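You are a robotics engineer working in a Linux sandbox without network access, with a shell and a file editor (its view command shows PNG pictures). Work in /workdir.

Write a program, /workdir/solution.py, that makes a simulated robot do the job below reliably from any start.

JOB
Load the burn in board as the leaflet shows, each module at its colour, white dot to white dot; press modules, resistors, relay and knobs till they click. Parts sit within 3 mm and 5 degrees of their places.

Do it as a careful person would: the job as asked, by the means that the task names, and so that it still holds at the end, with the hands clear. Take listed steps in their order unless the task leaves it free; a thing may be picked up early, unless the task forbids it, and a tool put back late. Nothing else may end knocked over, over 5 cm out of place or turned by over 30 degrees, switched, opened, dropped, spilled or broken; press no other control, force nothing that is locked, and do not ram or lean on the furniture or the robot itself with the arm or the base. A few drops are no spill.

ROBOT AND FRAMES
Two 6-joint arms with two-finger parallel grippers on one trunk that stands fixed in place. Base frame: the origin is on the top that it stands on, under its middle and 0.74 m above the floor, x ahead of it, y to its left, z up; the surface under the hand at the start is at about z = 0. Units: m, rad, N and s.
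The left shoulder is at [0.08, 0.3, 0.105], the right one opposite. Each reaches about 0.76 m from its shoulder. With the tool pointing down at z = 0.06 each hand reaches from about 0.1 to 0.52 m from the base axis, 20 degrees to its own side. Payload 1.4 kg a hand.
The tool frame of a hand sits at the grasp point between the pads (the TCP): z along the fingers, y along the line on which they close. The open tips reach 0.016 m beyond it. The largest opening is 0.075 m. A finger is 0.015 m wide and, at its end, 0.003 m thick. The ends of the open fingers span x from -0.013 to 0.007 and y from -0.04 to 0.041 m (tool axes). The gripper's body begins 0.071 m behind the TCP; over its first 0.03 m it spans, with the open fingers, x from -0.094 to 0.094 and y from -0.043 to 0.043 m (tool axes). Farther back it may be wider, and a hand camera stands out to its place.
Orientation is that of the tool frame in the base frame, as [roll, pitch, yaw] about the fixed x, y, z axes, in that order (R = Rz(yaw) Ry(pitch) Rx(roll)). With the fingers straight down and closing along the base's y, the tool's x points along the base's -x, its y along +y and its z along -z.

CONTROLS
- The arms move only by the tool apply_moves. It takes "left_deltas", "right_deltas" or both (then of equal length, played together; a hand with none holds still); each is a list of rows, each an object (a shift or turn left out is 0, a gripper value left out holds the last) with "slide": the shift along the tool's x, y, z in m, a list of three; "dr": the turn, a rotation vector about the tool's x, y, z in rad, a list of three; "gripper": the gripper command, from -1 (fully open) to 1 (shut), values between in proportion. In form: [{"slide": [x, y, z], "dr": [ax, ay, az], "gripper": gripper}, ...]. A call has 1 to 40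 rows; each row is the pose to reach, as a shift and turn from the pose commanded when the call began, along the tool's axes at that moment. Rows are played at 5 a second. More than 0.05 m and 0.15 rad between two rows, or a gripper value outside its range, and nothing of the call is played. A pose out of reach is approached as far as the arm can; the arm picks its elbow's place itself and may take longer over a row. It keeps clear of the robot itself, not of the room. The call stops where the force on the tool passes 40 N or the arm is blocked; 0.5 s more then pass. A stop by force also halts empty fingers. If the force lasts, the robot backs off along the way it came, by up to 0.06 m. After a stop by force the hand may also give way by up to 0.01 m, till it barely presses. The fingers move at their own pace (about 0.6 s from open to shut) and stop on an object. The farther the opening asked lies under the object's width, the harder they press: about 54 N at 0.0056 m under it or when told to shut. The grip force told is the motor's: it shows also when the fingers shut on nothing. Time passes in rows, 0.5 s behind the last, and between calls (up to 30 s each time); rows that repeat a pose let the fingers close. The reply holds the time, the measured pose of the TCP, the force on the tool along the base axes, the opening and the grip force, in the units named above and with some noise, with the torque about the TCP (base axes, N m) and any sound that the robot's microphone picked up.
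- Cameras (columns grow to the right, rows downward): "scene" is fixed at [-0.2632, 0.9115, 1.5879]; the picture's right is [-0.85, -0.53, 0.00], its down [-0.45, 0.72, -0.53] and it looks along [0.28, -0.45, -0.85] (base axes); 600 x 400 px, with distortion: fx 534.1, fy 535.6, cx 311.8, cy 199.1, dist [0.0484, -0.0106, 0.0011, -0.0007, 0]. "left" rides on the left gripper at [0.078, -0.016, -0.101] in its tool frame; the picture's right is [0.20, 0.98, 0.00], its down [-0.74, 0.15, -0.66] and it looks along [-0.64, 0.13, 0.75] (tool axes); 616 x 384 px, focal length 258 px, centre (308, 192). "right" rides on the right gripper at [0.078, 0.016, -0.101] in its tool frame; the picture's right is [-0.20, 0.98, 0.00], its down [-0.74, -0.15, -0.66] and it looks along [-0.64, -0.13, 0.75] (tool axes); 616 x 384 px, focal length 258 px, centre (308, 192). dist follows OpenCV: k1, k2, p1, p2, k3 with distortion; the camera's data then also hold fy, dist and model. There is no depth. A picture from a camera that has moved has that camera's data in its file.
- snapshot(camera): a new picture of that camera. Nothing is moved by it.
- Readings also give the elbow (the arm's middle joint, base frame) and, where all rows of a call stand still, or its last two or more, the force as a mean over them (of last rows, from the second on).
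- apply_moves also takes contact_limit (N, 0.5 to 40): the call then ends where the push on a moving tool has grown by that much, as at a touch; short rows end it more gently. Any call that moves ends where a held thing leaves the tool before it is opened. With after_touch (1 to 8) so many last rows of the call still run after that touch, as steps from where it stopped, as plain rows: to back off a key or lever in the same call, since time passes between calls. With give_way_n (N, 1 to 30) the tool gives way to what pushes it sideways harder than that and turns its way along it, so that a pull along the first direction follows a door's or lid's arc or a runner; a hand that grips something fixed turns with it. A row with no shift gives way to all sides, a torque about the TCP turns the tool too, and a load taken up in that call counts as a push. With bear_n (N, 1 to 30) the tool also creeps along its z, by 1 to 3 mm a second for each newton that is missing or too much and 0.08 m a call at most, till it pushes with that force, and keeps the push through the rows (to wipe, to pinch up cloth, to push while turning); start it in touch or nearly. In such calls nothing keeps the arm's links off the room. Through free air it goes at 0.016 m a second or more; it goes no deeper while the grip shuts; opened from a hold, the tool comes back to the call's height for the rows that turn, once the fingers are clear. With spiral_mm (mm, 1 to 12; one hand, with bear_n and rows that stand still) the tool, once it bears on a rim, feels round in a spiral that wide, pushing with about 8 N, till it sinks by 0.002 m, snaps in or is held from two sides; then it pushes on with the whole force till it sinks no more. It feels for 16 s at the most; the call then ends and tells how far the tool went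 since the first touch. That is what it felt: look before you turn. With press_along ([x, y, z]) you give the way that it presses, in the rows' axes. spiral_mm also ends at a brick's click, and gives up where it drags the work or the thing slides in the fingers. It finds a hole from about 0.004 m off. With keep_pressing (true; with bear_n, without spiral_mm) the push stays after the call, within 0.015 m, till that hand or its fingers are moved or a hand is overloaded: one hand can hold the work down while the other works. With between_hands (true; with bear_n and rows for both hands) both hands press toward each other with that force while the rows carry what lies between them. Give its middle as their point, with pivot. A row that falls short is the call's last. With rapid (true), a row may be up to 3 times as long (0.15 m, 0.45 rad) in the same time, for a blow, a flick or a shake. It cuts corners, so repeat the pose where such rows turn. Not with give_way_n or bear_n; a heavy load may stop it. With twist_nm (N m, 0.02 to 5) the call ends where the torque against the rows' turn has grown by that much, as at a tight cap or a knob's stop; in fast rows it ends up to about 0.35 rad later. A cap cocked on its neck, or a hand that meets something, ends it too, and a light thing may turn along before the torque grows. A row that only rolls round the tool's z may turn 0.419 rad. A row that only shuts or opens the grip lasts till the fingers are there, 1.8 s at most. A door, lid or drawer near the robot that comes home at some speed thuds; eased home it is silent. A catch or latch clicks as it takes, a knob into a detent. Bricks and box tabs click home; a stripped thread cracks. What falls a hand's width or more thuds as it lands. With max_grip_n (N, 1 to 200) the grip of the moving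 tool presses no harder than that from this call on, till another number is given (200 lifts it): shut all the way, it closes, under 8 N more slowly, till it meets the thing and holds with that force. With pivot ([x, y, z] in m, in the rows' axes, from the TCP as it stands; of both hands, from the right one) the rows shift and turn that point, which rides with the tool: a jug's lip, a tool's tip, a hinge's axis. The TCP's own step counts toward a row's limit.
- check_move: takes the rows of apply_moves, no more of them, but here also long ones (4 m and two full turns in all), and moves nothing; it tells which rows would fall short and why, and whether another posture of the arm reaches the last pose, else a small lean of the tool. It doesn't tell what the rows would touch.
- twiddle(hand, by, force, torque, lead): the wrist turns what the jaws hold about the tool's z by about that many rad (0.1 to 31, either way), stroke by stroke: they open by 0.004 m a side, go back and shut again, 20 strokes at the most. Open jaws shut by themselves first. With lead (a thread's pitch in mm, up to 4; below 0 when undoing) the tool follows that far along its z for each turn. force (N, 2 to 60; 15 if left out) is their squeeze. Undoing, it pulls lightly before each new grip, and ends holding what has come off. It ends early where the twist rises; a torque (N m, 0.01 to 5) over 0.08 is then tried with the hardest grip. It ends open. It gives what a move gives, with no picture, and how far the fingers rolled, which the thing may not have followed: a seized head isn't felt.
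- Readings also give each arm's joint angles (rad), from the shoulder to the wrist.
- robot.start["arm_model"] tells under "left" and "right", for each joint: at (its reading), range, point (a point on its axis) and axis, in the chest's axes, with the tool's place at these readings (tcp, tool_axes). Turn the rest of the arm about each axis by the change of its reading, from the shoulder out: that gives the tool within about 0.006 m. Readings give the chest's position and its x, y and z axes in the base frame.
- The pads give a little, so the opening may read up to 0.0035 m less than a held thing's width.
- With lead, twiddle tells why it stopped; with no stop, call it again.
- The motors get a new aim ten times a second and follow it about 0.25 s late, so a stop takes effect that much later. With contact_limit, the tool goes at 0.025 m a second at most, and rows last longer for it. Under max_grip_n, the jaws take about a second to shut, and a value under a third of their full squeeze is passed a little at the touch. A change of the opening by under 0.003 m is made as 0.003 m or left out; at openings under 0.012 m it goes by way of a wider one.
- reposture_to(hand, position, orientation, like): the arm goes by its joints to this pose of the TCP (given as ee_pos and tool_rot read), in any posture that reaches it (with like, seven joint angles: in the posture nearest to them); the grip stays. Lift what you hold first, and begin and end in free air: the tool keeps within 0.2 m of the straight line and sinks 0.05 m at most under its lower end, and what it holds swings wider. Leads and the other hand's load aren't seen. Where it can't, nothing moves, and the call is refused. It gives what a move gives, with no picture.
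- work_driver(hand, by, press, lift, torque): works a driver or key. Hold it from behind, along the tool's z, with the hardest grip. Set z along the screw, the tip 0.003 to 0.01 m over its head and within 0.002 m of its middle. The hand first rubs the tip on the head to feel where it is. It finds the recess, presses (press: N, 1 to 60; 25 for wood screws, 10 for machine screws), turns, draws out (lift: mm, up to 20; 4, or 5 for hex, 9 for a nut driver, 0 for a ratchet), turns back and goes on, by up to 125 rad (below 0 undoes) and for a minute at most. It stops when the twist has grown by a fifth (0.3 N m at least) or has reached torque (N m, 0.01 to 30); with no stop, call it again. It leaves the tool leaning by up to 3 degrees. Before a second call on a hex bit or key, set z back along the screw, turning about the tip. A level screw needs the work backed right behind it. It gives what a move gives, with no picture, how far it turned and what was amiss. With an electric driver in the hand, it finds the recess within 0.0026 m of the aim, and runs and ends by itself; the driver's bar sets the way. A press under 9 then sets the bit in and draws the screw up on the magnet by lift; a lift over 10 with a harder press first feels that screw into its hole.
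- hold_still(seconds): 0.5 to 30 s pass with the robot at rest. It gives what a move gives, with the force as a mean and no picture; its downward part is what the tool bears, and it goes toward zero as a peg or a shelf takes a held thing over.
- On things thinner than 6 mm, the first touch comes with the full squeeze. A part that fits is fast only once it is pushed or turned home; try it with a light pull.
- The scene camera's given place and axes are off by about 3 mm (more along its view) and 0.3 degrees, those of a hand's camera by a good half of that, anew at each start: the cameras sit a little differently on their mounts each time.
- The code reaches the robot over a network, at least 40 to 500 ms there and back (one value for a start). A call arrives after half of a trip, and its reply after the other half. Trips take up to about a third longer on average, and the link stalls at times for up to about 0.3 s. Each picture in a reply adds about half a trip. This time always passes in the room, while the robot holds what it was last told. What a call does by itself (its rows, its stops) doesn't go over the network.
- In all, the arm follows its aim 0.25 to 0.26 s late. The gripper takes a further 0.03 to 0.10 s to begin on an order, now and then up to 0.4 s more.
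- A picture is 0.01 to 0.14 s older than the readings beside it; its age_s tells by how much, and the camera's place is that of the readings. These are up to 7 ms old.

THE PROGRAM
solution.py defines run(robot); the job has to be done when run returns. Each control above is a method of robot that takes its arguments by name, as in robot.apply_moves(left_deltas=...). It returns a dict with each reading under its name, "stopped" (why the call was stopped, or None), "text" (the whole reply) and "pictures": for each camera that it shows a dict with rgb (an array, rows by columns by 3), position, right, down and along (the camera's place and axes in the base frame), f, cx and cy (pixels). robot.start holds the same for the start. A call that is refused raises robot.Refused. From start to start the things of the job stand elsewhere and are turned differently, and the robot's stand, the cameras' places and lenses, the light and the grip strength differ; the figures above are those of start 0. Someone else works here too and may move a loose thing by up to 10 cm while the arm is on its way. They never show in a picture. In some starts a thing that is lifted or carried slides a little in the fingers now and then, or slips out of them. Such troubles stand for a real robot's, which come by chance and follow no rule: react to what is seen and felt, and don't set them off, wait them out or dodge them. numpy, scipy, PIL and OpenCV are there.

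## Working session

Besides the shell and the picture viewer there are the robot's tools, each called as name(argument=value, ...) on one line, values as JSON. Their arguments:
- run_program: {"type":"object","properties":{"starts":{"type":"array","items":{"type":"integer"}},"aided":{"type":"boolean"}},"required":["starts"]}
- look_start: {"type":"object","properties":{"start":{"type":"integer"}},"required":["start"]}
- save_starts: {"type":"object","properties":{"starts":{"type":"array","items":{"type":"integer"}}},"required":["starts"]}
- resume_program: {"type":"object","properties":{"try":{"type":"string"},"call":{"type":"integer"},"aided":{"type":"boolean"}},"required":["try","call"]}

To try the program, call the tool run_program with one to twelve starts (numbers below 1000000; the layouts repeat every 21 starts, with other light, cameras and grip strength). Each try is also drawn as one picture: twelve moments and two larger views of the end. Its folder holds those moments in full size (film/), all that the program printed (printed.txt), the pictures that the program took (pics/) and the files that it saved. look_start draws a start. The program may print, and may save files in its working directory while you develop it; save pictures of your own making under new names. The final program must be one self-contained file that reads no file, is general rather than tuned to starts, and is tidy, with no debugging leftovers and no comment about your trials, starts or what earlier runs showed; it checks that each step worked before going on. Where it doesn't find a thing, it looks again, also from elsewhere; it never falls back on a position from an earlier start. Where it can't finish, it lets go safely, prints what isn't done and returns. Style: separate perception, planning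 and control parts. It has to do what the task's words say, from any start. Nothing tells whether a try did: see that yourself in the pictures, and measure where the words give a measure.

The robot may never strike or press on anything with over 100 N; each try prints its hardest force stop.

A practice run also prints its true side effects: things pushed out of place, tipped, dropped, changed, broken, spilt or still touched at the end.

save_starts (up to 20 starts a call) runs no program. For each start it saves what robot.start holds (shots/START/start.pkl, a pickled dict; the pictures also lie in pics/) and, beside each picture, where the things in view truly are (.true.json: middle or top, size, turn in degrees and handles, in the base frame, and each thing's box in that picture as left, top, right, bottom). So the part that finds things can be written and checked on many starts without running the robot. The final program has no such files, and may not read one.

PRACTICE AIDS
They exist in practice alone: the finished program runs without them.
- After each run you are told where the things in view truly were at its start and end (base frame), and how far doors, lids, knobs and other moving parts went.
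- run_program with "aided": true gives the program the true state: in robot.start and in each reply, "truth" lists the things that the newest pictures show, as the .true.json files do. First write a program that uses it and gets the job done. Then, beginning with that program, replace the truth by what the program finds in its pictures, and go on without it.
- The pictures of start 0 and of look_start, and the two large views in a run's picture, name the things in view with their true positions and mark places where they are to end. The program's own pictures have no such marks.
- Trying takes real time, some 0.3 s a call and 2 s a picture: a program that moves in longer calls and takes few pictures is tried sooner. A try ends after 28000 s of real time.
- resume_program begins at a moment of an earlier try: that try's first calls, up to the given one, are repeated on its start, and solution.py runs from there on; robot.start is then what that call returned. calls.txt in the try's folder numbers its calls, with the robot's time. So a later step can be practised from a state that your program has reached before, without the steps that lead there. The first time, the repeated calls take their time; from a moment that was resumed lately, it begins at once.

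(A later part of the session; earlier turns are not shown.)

```bash
cd /workdir; cat src/p1_geometry.py src/p2_models.py src/p3_kinematics.py
```

```text
"""Loads the burn in board as its leaflet shows.

The order is the leaflet's: resistors, relay, back row of modules, front row, heat sinks, knobs.
The file has four parts: geometry and models, perception, planning, control.
"""
import itertools
from dataclasses import dataclass, field
from functools import lru_cache

import cv2
import numpy as np
from scipy.optimize import least_squares
from scipy.spatial import ConvexHull
from scipy.spatial.transform import Rotation

MM = 1e-3
DEG = np.pi / 180
HANDS = ("left", "right")
SIDE = {"left": 1, "right": -1}
UP = np.array([0.0, 0.0, 1.0])


# ======================================================================================
# Geometry: rigid poses as 4 x 4 matrices
# ======================================================================================

def pose(rotation=None, position=(0, 0, 0)):
    rotation = np.eye(3) if rotation is None else rotation
    T = np.tile(np.eye(4), np.broadcast_shapes(np.shape(rotation)[:-2], np.shape(position)[:-1]) + (1, 1))
    T[..., :3, :3], T[..., :3, 3] = rotation, position
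    return T


def shift(x=0.0, y=0.0, z=0.0):
    return pose(None, (x, y, z))


def turn(axis, angle):
    """Poses turned about the x (0), y (1) or z (2) axis; the angle may be an array."""
    T = np.tile(np.eye(4), np.shape(angle) + (1, 1))
    i, j = (axis + 1) % 3, (axis + 2) % 3
    T[..., i, i] = T[..., j, j] = np.cos(angle)
    T[..., j, i] = np.sin(angle)
    T[..., i, j] = -T[..., j, i]
    return T


def planar(x, y, yaw, z=0.0):
    return shift(x, y, z) @ turn(2, yaw)


def inverse(T):
    back = T[..., :3, :3].swapaxes(-1, -2)
    return pose(back, -(back @ T[..., :3, 3:])[..., 0])


def apply(T, points):
    """Moves points by a pose, or by each of a stack of poses."""
    return np.asarray(points) @ T[..., :3, :3].swapaxes(-1, -2) + (T[:3, 3] if T.ndim == 2 else T[..., None, :3, 3])


def from_vector(v):
    """Pose from a shift and a rotation vector."""
    v = np.array(v, float)
    return pose(Rotation.from_rotvec(v[..., 3:]).as_matrix(), v[..., :3])


def to_vector(T):
    return np.concatenate([T[..., :3, 3], Rotation.from_matrix(T[..., :3, :3]).as_rotvec()], axis=-1)


def between(A, B, share):
    """The pose that lies this share of the way from A to B."""
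    return A @ from_vector(np.multiply.outer(share, to_vector(inverse(A) @ B)))


def gap(A, B):
    """Distance and angle between two poses."""
    cosine = ((A[..., :3, :3] * B[..., :3, :3]).sum((-1, -2)) - 1) / 2
    return np.linalg.norm(A[..., :3, 3] - B[..., :3, 3], axis=-1), np.arccos(np.clip(cosine, -1, 1))


def adjoint(T):
    """Turns a small move given in T's frame into the same move given in the outer frame."""
    R, (x, y, z) = T[:3, :3], T[:3, 3]
    return np.block([[R, np.array([[0, -z, y], [z, 0, -x], [-y, x, 0]]) @ R], [np.zeros((3, 3)), R]])


def spread(*sigmas):
    """Information matrix of independent errors."""
    return np.diag(1 / np.square(sigmas))


def unit(v):
    v = np.asarray(v, float)
    return v / np.maximum(np.linalg.norm(v, axis=-1, keepdims=True), 1e-12)


def heading(v):
    return np.arctan2(v[..., 1], v[..., 0])


def levelled(T):
    """The same pose, tipped until its most upright axis is plumb."""
    k = np.argmax(np.abs(T[2, :3]))
    axis = T[:3, k] * np.sign(T[2, k])
    tip = unit(np.cross(axis, UP)) * np.arccos(np.clip(axis[2], -1, 1))
    return pose(Rotation.from_rotvec(tip).as_matrix() @ T[:3, :3], T[:3, 3])


class Shape:
    """A thing's convex solids, which hide and block, and its edges, which show in pictures.

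    An edge sample holds a point, a tangent, the normals of the two faces that meet there, the way
    out of the marked area, the sign of the step in brightness that way (0 if unknown) and flags.
    """

    PLANES = 10

    def __init__(self, spacing=2 * MM):
        self.spacing = spacing
        self.hulls = []
        self.planes = np.zeros((0, self.PLANES, 4))
        self.edges = np.zeros((0, 18))
        self.patches = {}

    def solid(self, corners):
        corners = np.asarray(corners, float)
        planes = np.unique(ConvexHull(corners).equations.round(6), axis=0)
        planes = planes[np.arange(self.PLANES) % len(planes)]
        self.hulls.append(corners)
        self.planes = np.concatenate([self.planes, planes[None]])

    def line(self, a, b, n1, n2=None, out=None, step=0, tag=0, smooth=False, count=None):
        a, b = np.asarray(a, float), np.asarray(b, float)
        n2 = n1 if n2 is None else n2
        out = unit(np.add(n1, n2)) if out is None else out
        count = count or max(1, int(np.linalg.norm(b - a) / self.spacing))
        points = a + np.outer((np.arange(count) + 0.5) / count, b - a)
        rest = np.r_[unit(b - a), n1, n2, out, step, tag, smooth]
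        self.edges = np.vstack([self.edges, np.hstack([points, np.tile(rest, (count, 1))])])

    def block(self, outline, z0, z1):
        """An upright solid whose edges are not used."""
        self.solid([(x, y, z) for x, y in outline[::max(1, len(outline) // 8)] for z in (z0, z1)])

    def prism(self, outline, z0, z1, tag=0, foot=True, smooth=False, solid=True):
        """An upright prism with its edges, on a counter-clockwise outline."""
        if solid:
            self.block(outline, z0, z1)
        following = np.roll(outline, -1, axis=0)
        normals = unit([(b[1] - a[1], a[0] - b[0], 0) for a, b in zip(outline, following)])
        for k, (a, b) in enumerate(zip(outline, following)):
            self.line((*a, z1), (*b, z1), normals[k], UP, tag=tag)
            if foot:
                self.line((*a, z0), (*b, z0), normals[k], -UP, tag=tag)
            self.line((*a, z0), (*a, z1), normals[k], normals[k - 1], tag=tag, smooth=smooth)

    def mark(self, outline, z, step, tag=0):
        """A flat mark that faces up; step is -1 if it is brighter than what lies around it."""
        outline = np.asarray(outline, float)
        for a, b in zip(outline, np.roll(outline, -1, axis=0)):
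            self.line((*a, z), (*b, z), UP, out=unit((b[1] - a[1], a[0] - b[0], 0)), step=step, tag=tag)

    def paint(self, colour, points, normal, area):
        """Notes that these points of a face have a colour; a negative area says that they lack it."""
        points = np.asarray(points, float)
        rows = np.c_[points, np.broadcast_to(normal, points.shape), np.full(len(points), area)]
        self.patches[colour] = np.vstack([self.patches.get(colour, np.zeros((0, 7))), rows])

    def paint_box(self, colour, low, high, faces="xyz", pitch=3.5 * MM, weight=1.0, spare=None):
        """Paints faces of a box, but not the points for which spare is true."""
        counts = np.maximum(np.round(np.subtract(high, low) / pitch), 1).astype(int)
        steps = np.subtract(high, low) / counts
        ticks = [a + (np.arange(n) + 0.5) * d for a, n, d in zip(low, counts, steps)]
        for axis, sign in itertools.product(range(3), (-1, 1)):
            if "xyz"[axis] in faces or "- +"[sign + 1] + "XYZ"[axis] in faces:
                grid = [[high[k] if sign > 0 else low[k]] if k == axis else ticks[k] for k in range(3)]
                points = np.array(list(itertools.product(*grid)))
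                points = points if spare is None else points[~spare(points)]
                self.paint(colour, points, np.eye(3)[axis] * sign, weight * np.prod(np.delete(steps, axis)))


def circle(x, y, radius, count):
    angles = np.arange(count) * 2 * np.pi / count
    radius = radius * 2 / (1 + np.cos(np.pi / count))
    return np.c_[x + radius * np.cos(angles), y + radius * np.sin(angles)]


def rectangle(x, y, width, depth):
    return np.array([(-1, -1), (1, -1), (1, 1), (-1, 1)]) * (width / 2, depth / 2) + (x, y)


def moved_planes(planes, T):
    normals = planes[..., :3] @ T[:3, :3].T
    return np.concatenate([normals, planes[..., 3:] - normals @ T[:3, 3:]], axis=-1)


def hidden(points, eye, planes, skin=0.3 * MM):
    """Which points a convex solid hides from the eye."""
    result = np.zeros(len(points), bool)
    for solid in planes:
        at_point = points @ solid[:, :3].T + solid[:, 3] + skin
        at_eye = solid[:, :3] @ eye + solid[:, 3] + skin
        near = np.flatnonzero(~(at_point[:, at_eye > 0] > 0).any(1))
        at_point = at_point[near]
        crossing = at_point / (at_point - at_eye + 1e-12)
        enter = np.where(at_point > 0, crossing, 0).max(1, initial=0)
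        leave = np.where(at_eye > 0, crossing, 1).min(1, initial=1)
        result[near[enter < leave]] = True
    return result



# ======================================================================================
# Models of the things, in millimetres where they are given as plain numbers
# ======================================================================================

BOARD_TOP = 20 * MM
COLUMNS = np.array([-72, -24, 24, 72]) * MM
ROWS = np.array([16, -52]) * MM
RESISTOR_ROW, RELAY_COLUMN, POST_COLUMN = 72 * MM, 114 * MM, 108 * MM
SOCKET_FLOOR, SOCKET_RIM, SOCKET_WALL = 4 * MM, 9 * MM, 3.4 * MM
POST_SHOULDER, PIN_TOP = 21 * MM, 37 * MM
MARK_OFFSET, DOT_OFFSET, PATCH_OFFSET = -28.4 * MM, -10.5 * MM, 6 * MM
FINGER_TIP = 15 * MM
WIDEST = 75 * MM
BENCH_BACK, BENCH_SIDE, MAT_TOP = 0.37, 0.51, 6 * MM
BENCH_COLOUR = np.array([80, 90, 102])


def mm(*values):
    return np.array(values, float) * MM


def board_shape():
    """The empty board: x runs along its rows, y from its front to its back, z is 0 on the green top."""
    board = Shape(6 * MM)
    sockets = [(x, y, *mm(26, 40), 9 * MM, 9, -0.2 * MM) for y in ROWS for x in COLUMNS]
    sockets += [(x, RESISTOR_ROW, *mm(28, 12), 10 * MM, 2, -0.9 * MM) for x in COLUMNS]
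    sockets += [(RELAY_COLUMN, RESISTOR_ROW, *mm(22, 22), 7 * MM, 5, 0.4 * MM)]
    x, y = np.mgrid[-129:130:6, -87:92:6].reshape(2, -1) * MM
    face = np.c_[x, y, 0 * x] + np.random.default_rng(0).uniform(-2, 2, (len(x), 3)) * mm(1, 1, 0)
    black, marked = np.zeros(len(face), bool), np.zeros(len(face), bool)
    for x, y, width, depth, contact_x, contacts, contact_y in sockets:
        outer = np.array([width, depth]) + 2 * SOCKET_WALL
        board.prism(rectangle(x, y, *outer), 0, SOCKET_RIM, solid=False)
        for side in (-1, 1):
            board.block(rectangle(x + side * (outer[0] - 3 * MM) / 2, y, 3 * MM, outer[1]), 0, SOCKET_RIM)
            board.block(rectangle(x, y + side * (outer[1] - 3 * MM) / 2, outer[0], 3 * MM), 0, SOCKET_RIM)
            for step in (np.arange(contacts) - (contacts - 1) / 2) * 4.2 * MM:
                board.mark(rectangle(x + side * contact_x, y + contact_y + step, *mm(4.35, 1.82)), SOCKET_FLOOR, -1)
        black |= (np.abs(face[:, :2] - (x, y)) < outer / 2).all(1)
    for x, y in itertools.product(COLUMNS, ROWS):
        board.mark(circle(x + DOT_OFFSET, y + MARK_OFFSET, 3.73 * MM, 12), 0, -1)
        board.mark(rectangle(x + PATCH_OFFSET, y + MARK_OFFSET, *mm(21.2, 10.6)), 0, -1)
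        marked |= (np.abs(face[:, :2] - (x + MM, y + MARK_OFFSET)) < mm(15.5, 5)).all(1)
    for x, y in mm((-120, 80), (120, -80), (-120, -80)):
        board.mark(circle(x, y, 4.6 * MM, 12), 0, -1)
    for y in mm(90, -86.15):
        board.mark(rectangle(0, y, *mm(252, 2.3)), 0, -1)
    board.prism(rectangle(*mm(0, 1.85, 263.9, 183.8)), -MM, 0, foot=False)
    board.prism(rectangle(*mm(0, 1, 274.9, 188.9)), -BOARD_TOP, -2.9 * MM, foot=False)
    for x, y in itertools.product((-POST_COLUMN, POST_COLUMN), ROWS):
        board.block(circle(x, y, 5.3 * MM, 8), 0, POST_SHOULDER)
        board.block(circle(x, y, 2.9 * MM, 8), POST_SHOULDER, PIN_TOP - 0.3 * MM)
    board.paint("green", face[~black & ~marked], UP, 36 * MM ** 2)
    board.paint("socket", face[black] + 5 * MM * UP, UP, 36 * MM ** 2)
    return board


@lru_cache(maxsize=None)
def hand_shape(opening_mm):
    """The gripper in its tool frame; its edges are the outline of the fingers as its camera sees them."""
    hand = Shape(2.5 * MM)
    sections = [(14.4, -6, 2.6), (-13, -29, 7.4), (-52, -68, 23.7), (-72, -94, 28)]
    for side in (-1, 1):
        def point(x, out, z):
            return mm(x, side * (opening_mm / 2 + out), z)

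        for pair in zip(sections, sections[1:]):
            hand.solid([point(x, out, z) for z, back, thick in pair for x in (6.6, back) for out in (0, thick)])
        outer = [point(6.43, 2.57, 13.66), point(6.43, 7.37, -12.99), point(6.43, 23.66, -52)]
        inner = [point(6.43, 0, 14.31), point(-5.17, 0, 14.31), point(-20.23, 0.11, -3), point(-44.87, 1.9, -30)]
        for corners, outward in ((outer, side), (inner, -side)):
            for a, b in zip(corners, corners[1:]):
                hand.line(a, b, (1, 0, 0), out=(0, outward, 0), step=1)
    hand.block(rectangle(*mm(-42.5, 0, 103, 86)), -0.12, -0.06)
    return hand


@dataclass(eq=False)
class Kind:
    """A kind of part. Its frame lies at its middle, with the axes of the board once it is in place."""
    name: str
    colour: str
    half: np.ndarray
    shape: Shape
    count: int
    same_use: np.ndarray
    same_look: np.ndarray
    lies: np.ndarray
    entry: float
    grip_above: float


FACES_UP = np.array([np.eye(4), turn(0, -np.pi / 2), turn(1, np.pi / 2), turn(0, np.pi / 2), turn(1, -np.pi / 2), turn(0, np.pi)]).round()


def box_turns(half):
    """The turns that map a box with these half sizes onto itself, the identity first."""
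    turns = pose(Rotation.create_group("O").as_matrix().round(), np.zeros(3))
    turns = turns[np.argsort(-np.trace(turns, axis1=1, axis2=2), kind="stable")]
    return turns[np.abs(np.abs(turns[:, :3, :3]) @ half - half).max(1) < 0.5 * MM]


def module_shape(colour):
    shape = Shape(2.5 * MM)
    body, lid, dot = rectangle(*mm(0, 0, 26, 40)), rectangle(*mm(0, 3.58, 16.5, 27.6)), mm(-8.08, -15.43)
    shape.block(body, *mm(-8.5, 3.5))
    shape.prism(body, *mm(-7.4, 3.4), solid=False)
    shape.block(lid, *mm(3.5, 8.3))
    shape.mark(lid, 8.05 * MM, -1)
    shape.mark(circle(*dot, 3.57 * MM, 12), 4.25 * MM, -1)

    def covered(points):
        under_lid = (np.abs(points[:, :2] - mm(0, 3.6)) < mm(9.5, 15)).all(1)
        return (points[:, 2] > 3.4 * MM) & (under_lid | (np.linalg.norm(points[:, :2] - dot, axis=1) < 4 * MM))

    shape.paint_box(colour, mm(-13, -20, -8.5), mm(13, 20, 3.5), spare=covered)
    shape.paint_box("white", mm(-8.3, -10.2, 3.5), mm(8.3, 17.4, 8.3), "+Z")
    shape.paint("white", np.c_[circle(*dot, 2 * MM, 4), [4.25 * MM] * 4], UP, 20 * MM ** 2)
    return shape


def plain_shape(colour, half):
    shape = Shape(2.5 * MM)
    shape.prism(rectangle(0, 0, *2 * half[:2]), -half[2], half[2])
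    shape.paint_box(colour, -half, half)
    return shape


def knob_shape(radius=8 * MM, half=9 * MM):
    shape = Shape(3 * MM)
    shape.block(circle(0, 0, radius, 8), -half, half)
    shape.prism(circle(0, 0, radius - 0.1 * MM, 24), 0.6 * MM - half, half - 0.6 * MM, smooth=True, solid=False)
    ring = np.c_[circle(0, 0, 1, 16), np.zeros(16)]
    for z in np.linspace(-0.8, 0.8, 5) * half:
        shape.paint("black", ring * radius + z * UP, ring, radius * half * np.pi / 20)
    for side, share in itertools.product((-1, 1), (0.5, 0.87)):
        shape.paint("black", ring * radius * share + side * half * UP, side * UP, np.pi * radius ** 2 / 32)
    return shape


def sink_shape():
    shape = Shape(4 * MM)
    plate, top, fin, end, hole = mm(-5.7, 10.5, 79.7, 118, 3.56)
    shape.block(rectangle(0, 0, 2 * end, 30 * MM), -top, plate)
    for y in mm(-13.6, -4.53, 4.53, 13.6):
        shape.block(rectangle(0, y, 2 * fin, 2.82 * MM), plate, top)
        shape.mark(rectangle(0, y, 2 * fin, 2.82 * MM), top, -1)
        shape.paint_box("white", (-fin, y - 1.4 * MM, plate), (fin, y + 1.4 * MM, top), "+Z", 6 * MM)
    for side in (-1, 1):
        shape.mark(circle(side * POST_COLUMN, 0, hole, 16), plate, 1)
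        shape.line((side * end, -15 * MM, plate), (side * end, 15 * MM, plate), UP, out=(side, 0, 0), step=-1, count=12)
        for y in mm(-15, 15):
            shape.line((side * fin, y, plate), (side * end, y, plate), UP, out=(0, np.sign(y), 0), step=-1)
        low, high = sorted([side * (fin + 4 * MM), side * end])
        shape.paint_box("white", (low, -15 * MM, -top), (high, 15 * MM, plate), "+Z", 4 * MM,
                        spare=lambda points: np.hypot(np.abs(points[:, 0]) - POST_COLUMN, points[:, 1]) < hole + MM)
    return shape


def part_kinds():
    single, both_ways, round_about = (turn(2, np.arange(n) * 2 * np.pi / n) for n in (1, 2, 24))
    upright, on_back, on_side, on_face, on_other_side, on_head = FACES_UP
    resistor, relay, module = mm(14, 6, 14), mm(11, 11, 16), mm(13, 20, 8.5)
    depth = SOCKET_RIM - SOCKET_FLOOR
    kinds = [Kind("resistor", "white", resistor, plain_shape("white", resistor), 4, both_ways, box_turns(resistor),
                  np.array([upright, on_back]), depth, 9 * MM),
             Kind("relay", "yellow", relay, plain_shape("yellow", relay), 1, both_ways, box_turns(relay),
                  np.array([upright, on_back]), depth, 9 * MM),
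             Kind("red module", "red", module, module_shape("red"), 4, single, single, FACES_UP, depth, 7 * MM),
             Kind("blue module", "blue", module, module_shape("blue"), 4, single, single, FACES_UP, depth, 7 * MM),
             Kind("heat sink", "white", mm(118, 15, 10.5), sink_shape(), 2, both_ways, both_ways, single,
                  PIN_TOP - POST_SHOULDER, 5 * MM),
             Kind("knob", "black", mm(8, 8, 9), knob_shape(), 4, round_about, round_about, np.array([upright, on_back]),
                  11 * MM, 4 * MM)]
    return {kind.name: kind for kind in kinds}


def stand_shape():
    """The robot's own mast and bases."""
    shape = Shape()
    shape.block(circle(0.015, 0, 0.055, 8), 0, 0.09)
    shape.block(circle(0.01, 0, 0.035, 8), 0, 0.6)
    for side in (-1, 1):
        shape.block(circle(0.06, 0.3 * side, 0.045, 8), 0, 0.15)
        shape.block(rectangle(0.06, 0.3 * side, 0.08, 0.205), 0, 0.004)
    return shape


@lru_cache(maxsize=None)
def surroundings_shape(slack=0.0):
    """The wall and the neighbours' gear, from the middle of the bench; slack is how well that is known."""
    shape = Shape()
    shape.block(rectangle(BENCH_BACK + 0.2 - slack, 0, 0.4, 2), 0, 1.0)
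    for side in (-1, 1):
        shape.block(rectangle(0, (BENCH_SIDE + 0.25 - slack) * side, 1.2, 0.5), 0, 0.085)
        shape.block(rectangle(0.3 - slack, (BENCH_SIDE + 0.26 - slack) * side, 0.5, 0.5), 0, 0.4)
    return shape


def unseen_shape(slack=0.0):
    """Where parts and the leaflet may stand as long as they have not been found."""
    shape = Shape()
    shape.block(rectangle(0, 0, 1.2, 1.6), 0, 0.06)
    shape.solid([(x - slack, y, z) for y in (-0.32 - slack, 0.32 + slack)
                 for x, z in ((0.16, 0), (0.25, 0.32), (0.5, 0.32), (0.5, 0))])
    return shape


def leaflet_shape():
    """The leaflet on its stand; x runs back from the middle of its lower edge."""
    shape = Shape()
    shape.solid([(x, y, z) for y in mm(-210, 210) for x, z in mm((0, 0), (0, 5), (149, 263), (165, 263), (165, 0))])
    lean, y = np.array([0.5, 0, 0.866]), np.arange(-205, 206, 10)
    sheet = [(up, across, 1) for up in (4, 12) for across in y]
    sheet += [(up, side * across, sign) for up in (4, 12, 25) for side in (-1, 1)
              for across, sign in ((198, 4), (206, 4), (216, -4), (226, -4))]
    for up, across, weight in sheet:
        shape.paint("white", [mm(0, across, 5) + lean * up * MM], UP, weight)
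    for x in (-6, -14):
        shape.paint("white", np.c_[x + 0 * y, y, 0 * y] * MM, UP, -1)
    return shape


def mat_shape():
    shape = Shape()
    shape.block(rectangle(*mm(0, 0, 252, 172)), 0, MAT_TOP)
    x, y = np.mgrid[-140:141:10, -100:101:10].reshape(2, -1)
    inside = (np.abs(x) < 125) & (np.abs(y) < 85)
    for part, weight in ((inside, 1), (~inside, -1)):
        shape.paint("pink", np.c_[x * MM, y * MM, MAT_TOP + 0 * x][part], UP, weight)
    return shape


BOARD, LEAFLET, MAT, STAND = board_shape(), leaflet_shape(), mat_shape(), stand_shape()
KINDS = part_kinds()


# ======================================================================================
# Kinematics
# ======================================================================================

JOINT_LOW = np.array([-2.5, -1.53, 0.035, -1.535, -1.535, -2.059])
JOINT_HIGH = np.array([2.5, 2.059, 3.054, 1.535, 1.535, 2.059])
SHOULDER, UPPER_ARM, FOREARM, WRIST = 0.02, 0.264, (0.245, 0.06), 0.074
LINKS = [((0, 0, 0), 2, 0.0), ((SHOULDER, 0, 0), 1, 0.0), ((0, 0, UPPER_ARM), 1, -np.pi / 2),
         ((FOREARM[0], 0, FOREARM[1]), 1, -np.pi / 2), ((0, 0, -WRIST), 0, 0.0), ((0, 0, 0), 2, 0.0)]
DOWN = np.diag([-1.0, 1, -1, 1])
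WRIST_TO_TOOL = shift(-0.044, 0, -0.1663) @ DOWN
ARM_BASE = {hand: np.array([0.06, 0.3 * SIDE[hand], 0.105]) for hand in HANDS}
CAMERA_MOUNT = {"left": from_vector([0.078, -0.016, -0.1012, -0.599, -0.4875, 1.304]),
                "right": from_vector([0.0777, 0.016, -0.102, -0.514, -0.632, 1.690])}


def chain(hand, angles):
    """The tool's pose, a point on each joint's axis and the axes, for one set of angles or a stack."""
    T, points, axes = pose(None, ARM_BASE[hand]), [], []
    for k, (offset, axis, zero) in enumerate(LINKS):
        T = T @ pose(None, offset) @ turn(axis, angles[..., k] + zero)
        points.append(T[..., :3, 3])
        axes.append(T[..., :3, axis])
    return T @ WRIST_TO_TOOL, np.stack(points, -2), np.stack(axes, -2)


def joint_angles(hand, T):
    """The angles that give a tool pose with the elbow up; NaN where it is too far."""
    wrist = T @ inverse(WRIST_TO_TOOL)
    centre = wrist[..., :3, 3] - ARM_BASE[hand]
    pan = heading(centre)
    M = turn(2, -pan) @ wrist
    pitch = np.arctan2(M[..., 0, 2], M[..., 2, 2])
    out = np.hypot(centre[..., 0], centre[..., 1]) - SHOULDER + WRIST * np.sin(pitch)
    high = centre[..., 2] + WRIST * np.cos(pitch)
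    forearm = np.hypot(*FOREARM)
    cosine = (out ** 2 + high ** 2 - UPPER_ARM ** 2 - forearm ** 2) / (2 * UPPER_ARM * forearm)
    bend = np.arccos(np.where(np.abs(cosine) < 0.99, cosine, np.nan))
    lift = np.arctan2(out, high) - np.arctan2(forearm * np.sin(bend), UPPER_ARM + forearm * cosine)
    elbow = bend + np.arctan2(FOREARM[1], FOREARM[0])
    return np.stack([pan, lift, elbow, pitch - lift - elbow + np.pi, np.arcsin(np.clip(-M[..., 1, 2], -1, 1)),
                     np.arctan2(M[..., 1, 0], M[..., 1, 1])], axis=-1)


def joint_room(angles):
    """How far the angles are from the nearest limit; an outstretched elbow counts as one."""
    room = np.minimum(angles - JOINT_LOW, JOINT_HIGH - angles).min(-1)
    return np.nan_to_num(np.minimum(room, (angles[..., 2] - 0.5) / 4), nan=-1)


def point_jacobian(hand, angles, point):
    """How a point that rides with the tool moves for each joint, one row a joint."""
    _, points, axes = chain(hand, angles)
    return np.cross(axes, point[..., None, :] - points)


def weight_torques(hand, angles):
    """Roughly the torque that the arm's own weight puts on each joint."""
    tool, points, axes = chain(hand, angles)
    upper, fore, wrist = ((points[..., k, :] + points[..., k + 1, :]) / 2 for k in (1, 2, 3))
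    gripper = (tool @ (-0.04, 0, -0.09, 1))[..., :3]
    masses = [(1.2, upper, 1), (1.0, fore, 2), (0.45, wrist, 3), (0.4, points[..., 4, :], 4), (0.7, gripper, 5)]
    return sum(-9.81 * mass * np.cross(axes, centre[..., None, :] - points)[..., 2] * (np.arange(6) <= last)
               for mass, centre, last in masses)


def arm_shape(hand, angles, with_hand=True):
    """Rough solids round an arm's links."""
    tool, points, axes = chain(hand, angles)
    shape = Shape()
    for a, b in zip(points[1:3], points[2:4]):
        along = unit(b - a)
        frame = 0.042 * np.array([along, axes[1], np.cross(along, axes[1])])
        shape.solid([(b if u > 0 else a) + (u, v, w) @ frame for u, v, w in itertools.product((-1, 1), repeat=3)])
    if with_hand:
        shape.solid(apply(tool, mm(*itertools.product((-100, 105), (-65, 65), (-270, 18)))))
    return shape


class Calibration:
    """How an arm truly stands for given readings.

    The rows of terms are: each joint's zero error, its give per N m, its backlash, and small moves of
    the arm's base and of its flange. sense tells which way each joint last turned, from -1 to 1.
    """

    USUAL = np.array([[0] * 6, [0, 1, 2, 10, 10, 0], [-2.5, -1, -1, -1, -2, -1], [0] * 6, [0] * 6]) * 1e-3
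    SPREAD = np.array([[30, 30, 30, 50, 50, 50], [1, 1, 2, 6, 6, 1], [1.5] * 6, [1, 1, 1, 2, 2, 2],
                       [0.5, 0.5, 0.5, 3, 3, 3]]) * 1e-3

    def __init__(self, hand):
        self.hand = hand
        self.terms = self.USUAL.copy()

    def slack(self, weight, sense):
        return self.terms[0] + self.terms[1] * weight + self.terms[2] * sense

    def ends(self):
        base = pose(None, ARM_BASE[self.hand])
        return base @ from_vector(self.terms[3]) @ inverse(base), from_vector(self.terms[4])

    def tool(self, angles, sense=0.0, weight=None):
        weight = weight_torques(self.hand, angles) if weight is None else weight
        base, flange = self.ends()
        return base @ chain(self.hand, angles + self.slack(weight, sense))[0] @ flange

    def angles(self, T, sense=0.0):
        """The readings at which the tool truly has this pose."""
        base, flange = self.ends()
        true = joint_angles(self.hand, inverse(base) @ T @ inverse(flange))
        return true - self.slack(weight_torques(self.hand, true), sense)


@dataclass
class Sighting:
    """The board's pose in a tool's frame, with the arm's readings at that moment."""
    hand: str
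    angles: np.ndarray
    sense: np.ndarray
    board: np.ndarray
    whitening: np.ndarray


def calibrate(calibrations, sightings, board, rounds=3):
    """Fits both arms' terms and the level board's pose to all sightings; returns the board's pose."""
    state = np.concatenate([[*board[:3, 3], heading(board[:3, 0])]] + [calibrations[h].terms.ravel() for h in HANDS])
    usual = np.concatenate([state[:2], [BOARD_TOP, state[3]]] + [Calibration.USUAL.ravel()] * 2)
    scale = np.concatenate([[1, 1, 0.1 * MM, 10]] + [Calibration.SPREAD.ravel()] * 2)
    groups = []
    for hand in HANDS:
        own = [s for s in sightings if s.hand == hand]
        if own:
            angles, sense, seen, whitening = (np.array([getattr(s, name) for s in own])
                                              for name in ("angles", "sense", "board", "whitening"))
            groups.append((hand, angles, sense, weight_torques(hand, angles), seen, whitening))

    def misses(x):
        for hand, terms in zip(HANDS, x[4:].reshape(2, 5, 6)):
            calibrations[hand].terms = terms
        back = inverse(planar(x[0], x[1], x[3], x[2]))
        return np.concatenate([(whitening @ to_vector(back @ calibrations[hand].tool(a, s, w) @ seen)[..., None])[..., 0]
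                               for hand, a, s, w, seen, whitening in groups])

    for k in range(rounds):
        miss = misses(state)
        trust = np.repeat(1 / (1 + np.square(miss).mean(1) / (4.0 * 8 ** (rounds - 1 - k))), 6)
        J = np.array([(misses(state + step) - miss).ravel() for step in np.eye(len(state)) * 1e-6]).T / 1e-6
        state = state - np.linalg.solve(J.T @ (J * trust[:, None]) + np.diag(scale ** -2),
                                        J.T @ (trust * miss.ravel()) + (state - usual) / scale ** 2)
    misses(state)
    return planar(state[0], state[1], state[3], state[2])
```

```bash
cd /workdir; cat src/p4_vision.py src/p5_perceive.py
```

```text
# ======================================================================================
# Perception
# ======================================================================================

class View:
    """A picture with its camera, its colour maps and the solids of the hand that took it."""

    def __init__(self, picture, gain=1.0, hand=None, hand_pose=None):
        self.picture = picture
        self.rgb = cv2.GaussianBlur(picture["rgb"] * np.float32(gain), (0, 0), 0.6)
        self.focal = np.array([picture["f"], picture.get("fy", picture["f"])])
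        self.centre = np.array([picture["cx"], picture["cy"]]) - 0.5
        self.size = np.array(self.rgb.shape[1::-1])
        self.camera = camera_pose(picture)
        self.maps = {}
        self.free = np.pad(np.ones(self.size[::-1] - 2, np.float32), 1)
        self.own_solids = []
        if hand is not None:
            self.own_solids = moved_planes(hand.planes, hand_pose)
            for corners in hand.hulls:
                self.cover(apply(hand_pose, corners))

    def pixels(self, local):
        return local[..., :2] / np.maximum(local[..., 2:], 1e-3) * self.focal + self.centre

    def project(self, points):
        return self.pixels(apply(inverse(self.camera), points))

    def on_plane(self, pixels, height):
        """Where the rays through these pixels meet a level plane."""
        flat = (np.atleast_2d(pixels) - self.centre) / self.focal
        rays = np.c_[flat, np.ones(len(flat))] @ self.camera[:3, :3].T
        eye = self.camera[:3, 3]
        return eye + rays * ((height - eye[2]) / np.minimum(rays[:, 2], -1e-3))[:, None]

    def open_to(self, local, border=4):
        """Which points, given in the camera's frame, are in the picture and not behind the hand."""
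        uv = self.pixels(local)
        inside = (local[:, 2] > 0.02) & (uv > border).all(1) & (uv < self.size - border).all(1)
        inside[inside] = ~hidden(local[inside], np.zeros(3), self.own_solids, -0.8 * MM)
        return inside

    def sees(self, points, border=4):
        return self.open_to(apply(inverse(self.camera), np.atleast_2d(points)), border)

    def evidence(self, colour, blur=1.0):
        """A map that is 1 where the colour shows, -1 where it does not and 0 where nothing is known."""
        if (colour, blur) not in self.maps:
            signed = (2 * COLOUR_MAPS[colour](*cv2.split(self.rgb)) - 1) * self.free
            self.maps[colour, blur] = cv2.GaussianBlur(signed.astype(np.float32), (0, 0), blur)
        return self.maps[colour, blur]

    def cover(self, corners):
        """Leaves out of the colour maps what lies behind a solid, given by its corners in the camera's frame."""
        outline = cv2.convexHull(self.pixels(corners).astype(np.float32)).round().astype(np.int32)
        cv2.fillConvexPoly(self.free, outline, 0)
        cv2.polylines(self.free, [outline], True, 0, 3)


def camera_pose(picture):
    u, _, v = np.linalg.svd(np.array([picture["right"], picture["down"], picture["along"]], float).T)
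    return pose(u @ v, picture["position"])


def sample(image, uv):
    """Bilinear samples of an image at an array of pixel positions."""
    flat = uv.reshape(-1, 2).astype(np.float32)
    padded = np.resize(flat, (len(flat) // 1000 + 1, 1000, 2)) if len(flat) else np.zeros((1, 1, 2), np.float32)
    values = cv2.remap(image, padded, None, cv2.INTER_LINEAR, borderMode=cv2.BORDER_REPLICATE)
    return values.reshape(-1, *image.shape[2:])[:len(flat)].reshape(*uv.shape[:-1], *image.shape[2:])


def ramp(x, low, high):
    return np.clip((x - low) / (high - low), 0, 1)


def visible_edges(view, shape, T, blockers=None):
    """The edge samples that show when the shape stands at T in the camera's frame."""
    edges = shape.edges
    eye = inverse(T)[:3, 3]
    sight = unit(eye - edges[:, :3])
    first, second = (edges[:, 6:9] * sight).sum(1), (edges[:, 9:12] * sight).sum(1)
    shown = np.where(edges[:, 17] > 0, first * second < 0, np.maximum(first, second) > 0.12)
    edges = edges[shown]
    edges = edges[view.open_to(apply(T, edges[:, :3]))]
    edges = edges[~hidden(edges[:, :3], eye, shape.planes)]
    if blockers is not None and len(blockers):
        edges = edges[~hidden(apply(T, edges[:, :3]), np.zeros(3), blockers, -0.3 * MM)]
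    return edges


def edge_normals(view, edges, T):
    """Pixel positions of edge samples and their outward normals in the picture."""
    local = apply(T, edges[:, :3])
    uv = view.pixels(local)
    along = unit(view.pixels(local + edges[:, 3:6] @ T[:3, :3].T * 1e-4) - uv)
    normal = along[:, ::-1] * (1, -1)
    outward = view.pixels(local + edges[:, 12:15] @ T[:3, :3].T * 1e-4) - uv
    return uv, normal * np.where((normal * outward).sum(1) < 0, -1, 1)[:, None]


def measure_edges(view, edges, T, reach):
    """Seeks each edge across its line; gives the pixel found, the normal and the edge's strength."""
    uv, normal = edge_normals(view, edges, T)
    offsets = np.arange(-reach - 1, reach + 1.1, 0.5)
    across = uv[:, None] + normal[:, None] * offsets[:, None]
    aside = (normal[:, ::-1] * (1, -1))[:, None]
    profile = sum(sample(view.rgb, across + aside * k) for k in (-0.9, 0, 0.9)) / 3
    slope = profile[:, 2:] - profile[:, :-2]
    step = edges[:, 15:16]
    strength = np.where(step == 0, np.linalg.norm(slope, axis=2), np.maximum(slope.sum(2) * step, 0) / 3 ** 0.5)
    before, middle, after = strength[:, :-2], strength[:, 1:-1], strength[:, 2:]
    offsets = offsets[2:-2]
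    peaks = (middle >= before) & (middle > after)
    merit = peaks * np.sqrt(middle) * np.exp(-0.5 * (offsets / (0.7 * reach)) ** 2)
    pick = np.arange(len(uv)), merit.argmax(1)
    bend = np.minimum(before[pick] - 2 * middle[pick] + after[pick], -1e-6)
    offset = offsets[pick[1]] + 0.25 * np.clip((before[pick] - after[pick]) / bend, -1, 1)
    return uv + normal * offset[:, None], normal, middle[pick] * peaks[pick]


def edge_jacobian(view, points, normal, T):
    """How far each edge moves across its line for a small move of the shape in its own frame."""
    local = apply(T, points)
    scaled = normal * view.focal / local[:, 2:]
    pull = np.c_[scaled, -(scaled * local[:, :2]).sum(1) / local[:, 2]] @ T[:3, :3]
    return np.hstack([pull, np.cross(points, pull)])


@dataclass
class Fit:
    pose: np.ndarray
    quality: float
    count: int
    information: np.ndarray
    match: float = 0.0


def fit_edges(view, shape, T, prior, blockers=None, reaches=(3, 2, 1.5), anchor=None):
    """Refines a shape's pose in the camera's frame until its edges lie on the picture's.

    prior is the information matrix of the anchor pose, for moves in the shape's own frame.
    """
    anchor = T if anchor is None else anchor
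    edges = visible_edges(view, shape, T, blockers)
    if len(edges) < 12:
        return Fit(T, 0.0, 0, np.zeros((6, 6)))
    for reach in reaches:
        found, normal, strength = measure_edges(view, edges, T, reach)
        trust = ramp(strength, 3, 14)
        for _ in range(4):
            miss = ((found - view.pixels(apply(T, edges[:, :3]))) * normal).sum(1)
            weight = trust / (1 + (miss / (0.3 * reach)) ** 2) ** 2 / (0.8 * reach) ** 2
            J = edge_jacobian(view, edges[:, :3], normal, T)
            information = J.T @ (J * weight[:, None])
            pull = J.T @ (weight * miss) - prior @ to_vector(inverse(anchor) @ T)
            T = T @ from_vector(np.linalg.solve(information + prior, pull))
    agree = trust * np.exp(-0.5 * (miss / 0.6) ** 2)
    return Fit(T, float(agree.mean()), int(agree.sum()), information)


def colour_score(view, shape, poses, blur=1.0):
    """For each pose in the camera's frame: pixels that agree with the shape's colours, less those that don't."""
    rotation, place = poses[:, :3, :3].astype(np.float32), poses[:, None, :3, 3].astype(np.float32)
    score, shown = np.zeros(len(poses)), np.zeros(len(poses))
    for colour, patches in shape.patches.items():
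        patches = patches.astype(np.float32)
        local = patches[:, :3] @ rotation.transpose(0, 2, 1) + place
        facing = np.maximum(-((patches[:, 3:6] @ rotation.transpose(0, 2, 1)) * local).sum(2), 0)
        area = patches[:, 6] * facing * view.focal.prod() / np.maximum(local[..., 2], 0.05) ** 3
        score += (area * sample(view.evidence(colour, blur), view.pixels(local))).sum(1)
        shown += np.abs(area).sum(1)
    return score, shown


def search_pose(view, shape, T, root, rounds=7, count=160, blurs=(2.0, 1.0)):
    """Narrows a cloud of poses round T down to those that match the colours best.

    The columns of root are independent moves, in the shape's frame, of one standard deviation each.
    """
    rng = np.random.default_rng(0)
    size = root.shape[1]
    mean, scatter = np.zeros(size), np.eye(size)
    for k in range(rounds):
        draws = mean + rng.standard_normal((count, size)) @ np.linalg.cholesky(scatter).T
        draws[0] = mean
        score, shown = colour_score(view, shape, T @ from_vector(draws @ root.T), blurs[k * len(blurs) // rounds])
        score = score - 0.004 * np.median(shown) * np.square(draws).sum(1)
        best = draws[np.argsort(-score)[:count // 8]]
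        mean = best.mean(0)
        scatter = 0.85 * np.atleast_2d(np.cov(best.T)) + 0.15 * scatter + 1e-6 * np.eye(size)
    return T @ from_vector(root @ mean)


def green_map(r, g, b):
    return ramp((g - np.maximum(r, b)) / (g + 10), 0.02, 0.16)


def socket_map(r, g, b):
    warm = ramp((r - np.maximum(g, b)) / (r + 10), -0.14, -0.04)
    return warm * ramp(cv2.erode(np.maximum(r, g), np.ones((3, 3))), 95, 65)


def red_map(r, g, b):
    return ramp((r - np.maximum(g, b)) / (r + 10), 0.29, 0.43)


def pink_map(r, g, b):
    return ramp((r - g) / (r + 10), 0.08, 0.18) * ramp((b - g) / (r + 10), -0.06, -0.01)


def blue_map(r, g, b):
    return ramp((b - (r + g) / 2) / (b + 10), 0.25, 0.39)


def yellow_map(r, g, b):
    return ramp((np.minimum(r, g) - b) / (r + 10), 0.22, 0.4) * ramp(r / (g + 5), 0.85, 1.0)


def white_map(r, g, b):
    """1 on lit white or bare metal, a half on the greys that these have in shade."""
    level = np.maximum(r, g) + 10
    blueness = (b - r) / level
    plain = ramp(np.abs(r - g) / level, 0.23, 0.14) * ramp((g - b) / level, 0.3, 0.2)
    lit, shaded = ramp(g, 100, 125) * ramp(blueness, 0.22, 0.14), ramp(g, 45, 65) * ramp(blueness, 0.14, 0.06)
    return plain * np.maximum(lit, shaded / 2)


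def black_map(r, g, b):
    level = np.maximum(np.maximum(r, g), b)
    tint = (level - np.minimum(np.minimum(r, g), b)) / (level + 10)
    return np.maximum(ramp(level, 48, 30), ramp(tint, 0.16, 0.09) * ramp(level, 100, 72))


COLOUR_MAPS = {"green": green_map, "socket": socket_map, "red": red_map, "pink": pink_map, "blue": blue_map,
               "yellow": yellow_map, "white": white_map, "black": black_map}


class HandView(View):
    """A picture from a hand's camera, with the readings of its arm."""

    def __init__(self, picture, arm, angles):
        self.picture, self.arm, self.hand = picture, arm, arm.hand
        self.angles, self.sense, self.opening = angles, arm.sense.copy(), arm.opening
        self.renew()

    def renew(self):
        """Takes the colour balance and the camera's pose from what is now known of the arm."""
        self.mount = self.arm.mount
        super().__init__(self.picture, self.arm.gain, hand_shape(round(self.opening / MM)), inverse(self.mount))
        self.place()

    def place(self):
        self.tool = self.arm.calibration.tool(self.angles, self.sense)
        self.camera = self.tool @ self.mount


def colour_balance(views):
    """The gains that give the bench its usual colour in a camera's pictures."""
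    points = bench_grid(0.01)[12:50, 22:-22].reshape(-1, 3)
    colours = np.vstack([sample(view.picture["rgb"], view.project(points[view.sees(points)])) for view in views])
    red, green, blue = colours.T.astype(float)
    bench = colours[(blue > 0.97 * red) & (blue > 0.97 * green) & (blue < 1.9 * red) & (blue > 45)]
    return BENCH_COLOUR / np.median(bench, axis=0) if len(bench) > 100 else np.ones(3)


def fit_mount(views):
    """Where the camera sits on the tool, from the outline of the open fingers in its pictures."""
    nominal = inverse(CAMERA_MOUNT[views[0].hand])
    prior = adjoint(nominal).T @ spread(*mm(2, 2, 2, 3, 3, 3)) @ adjoint(nominal)
    moves = []
    for view in views:
        bare, fingers = View(view.picture), Shape()
        fingers.edges = hand_shape(round(view.opening / MM, 1)).edges
        fits = [fit_edges(bare, fingers, nominal @ shift(x, y), prior, reaches=(9, 6, 4, 3, 2, 1.5), anchor=nominal)
                for x, y in mm((0, 0), (0, -2), (0, 2), (-3, 0), (3, 0))]
        best = max(fits, key=lambda fit: fit.quality)
        if best.quality > 0.7:
            moves.append(to_vector(inverse(nominal) @ best.pose))
    return inverse(nominal @ from_vector(np.median(moves, axis=0))) if moves else inverse(nominal)


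def bench_grid(cell):
    """Level points all over the bench, in rows along x and columns along y."""
    x, y = np.mgrid[-0.02:0.78:cell, -0.62:0.62:cell]
    return np.stack([x, y, 0 * x], axis=-1)


def from_above(view, colour, grid, height, blur=1.0):
    """A colour's evidence laid on a level grid at this height."""
    local = apply(inverse(view.camera), grid + height * UP)
    return sample(view.evidence(colour, blur), view.pixels(local)) * (local[..., 2] > 0.03)


def camera_doubt(T, shift_sigma, turn_sigma):
    """Moves in the frame of a thing, at T in the camera's frame, that stand for errors of the camera's pose."""
    return adjoint(inverse(T)) @ np.diag([shift_sigma] * 3 + [turn_sigma] * 3)


def fit_board(view, guess, blockers=None, reaches=(4, 3, 2, 1.5)):
    return fit_edges(view, BOARD, guess, spread(*[0.02] * 3, *[0.2] * 3), blockers, reaches)


def board_is_sure(fit, least=120):
    return fit.quality > 0.62 and fit.count > least


def search_board(view, guess, slack, blockers=None):
    """Fits the board near a guess, in the camera's frame, that may be off by slack times a few millimetres."""
    root = np.hstack([np.diag([2 * MM, 2 * MM, 0, 0, 0, 0.006])[:, [0, 1, 5]], camera_doubt(guess, MM, 0.007)]) * slack
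    rng, best = np.random.default_rng(0), fit_board(view, guess, blockers)
    for attempt in range(6):
        if best.quality > 0.72:
            break
        start = guess @ from_vector(root @ rng.standard_normal(9) * 0.7 * (attempt > 0))
        near = search_pose(view, BOARD, start, root, rounds=12, count=160, blurs=(5, 3, 2, 1))
        best = max(best, fit_board(view, near, blockers, (5, 4, 3, 2, 1.5, 1.5)), key=lambda fit: fit.quality)
    if slack > 2 and board_is_sure(best):
        others = [fit_board(view, best.pose @ shift(x), blockers, (2, 1.5)) for x in (COLUMNS[:2] - COLUMNS[1::-1])]
        best = max([best] + others, key=lambda fit: fit.quality)
    return best


def find_board(view):
    """Seeks the board all over the bench in one picture; gives its fit, or None."""
    cell, size = 6 * MM, 29
    grid = bench_grid(cell)
    seen = {colour: from_above(view, colour, grid, BOARD_TOP, 2.0).astype(np.float32) for colour in BOARD.patches}
    peaks = []
    for yaw in np.arange(0, 360, 6) * DEG:
        score = 0
        for colour, patches in BOARD.patches.items():
            cells = np.round(apply(turn(2, yaw), patches[:, :3])[:, :2] / cell).astype(int) + size
            kernel = np.zeros((2 * size + 1, 2 * size + 1), np.float32)
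            np.add.at(kernel, tuple(cells.T), 1)
            score = score + cv2.filter2D(seen[colour], -1, kernel, borderType=cv2.BORDER_CONSTANT)
        peaks.append((score.max(), *grid.reshape(-1, 3)[score.argmax(), :2], yaw))
    best = max(peaks)
    if best[0] < 0.12 * sum(len(patches) for patches in BOARD.patches.values()):
        return None
    opposite = max(peak for peak in peaks if np.cos(peak[3] - best[3]) < -0.9)
    fits = [search_board(view, inverse(view.camera) @ planar(x, y, yaw, BOARD_TOP), 4) for _, x, y, yaw in (best, opposite)]
    best = max(fits, key=lambda fit: fit.quality)
    return best if best.quality > 0.7 and best.count > 400 else None


def sighting(view, fit):
    """What a fit of the board tells about its arm, allowing for what the arm's model cannot hold."""
    seen = view.mount @ fit.pose
    doubt = camera_doubt(seen, 0.4 * MM, 0.0015)
    covariance = 4 * np.linalg.inv(fit.information + spread(*[0.1] * 6)) + doubt @ doubt.T
    return Sighting(view.hand, view.angles, view.sense, seen, np.linalg.inv(np.linalg.cholesky(covariance)))
```

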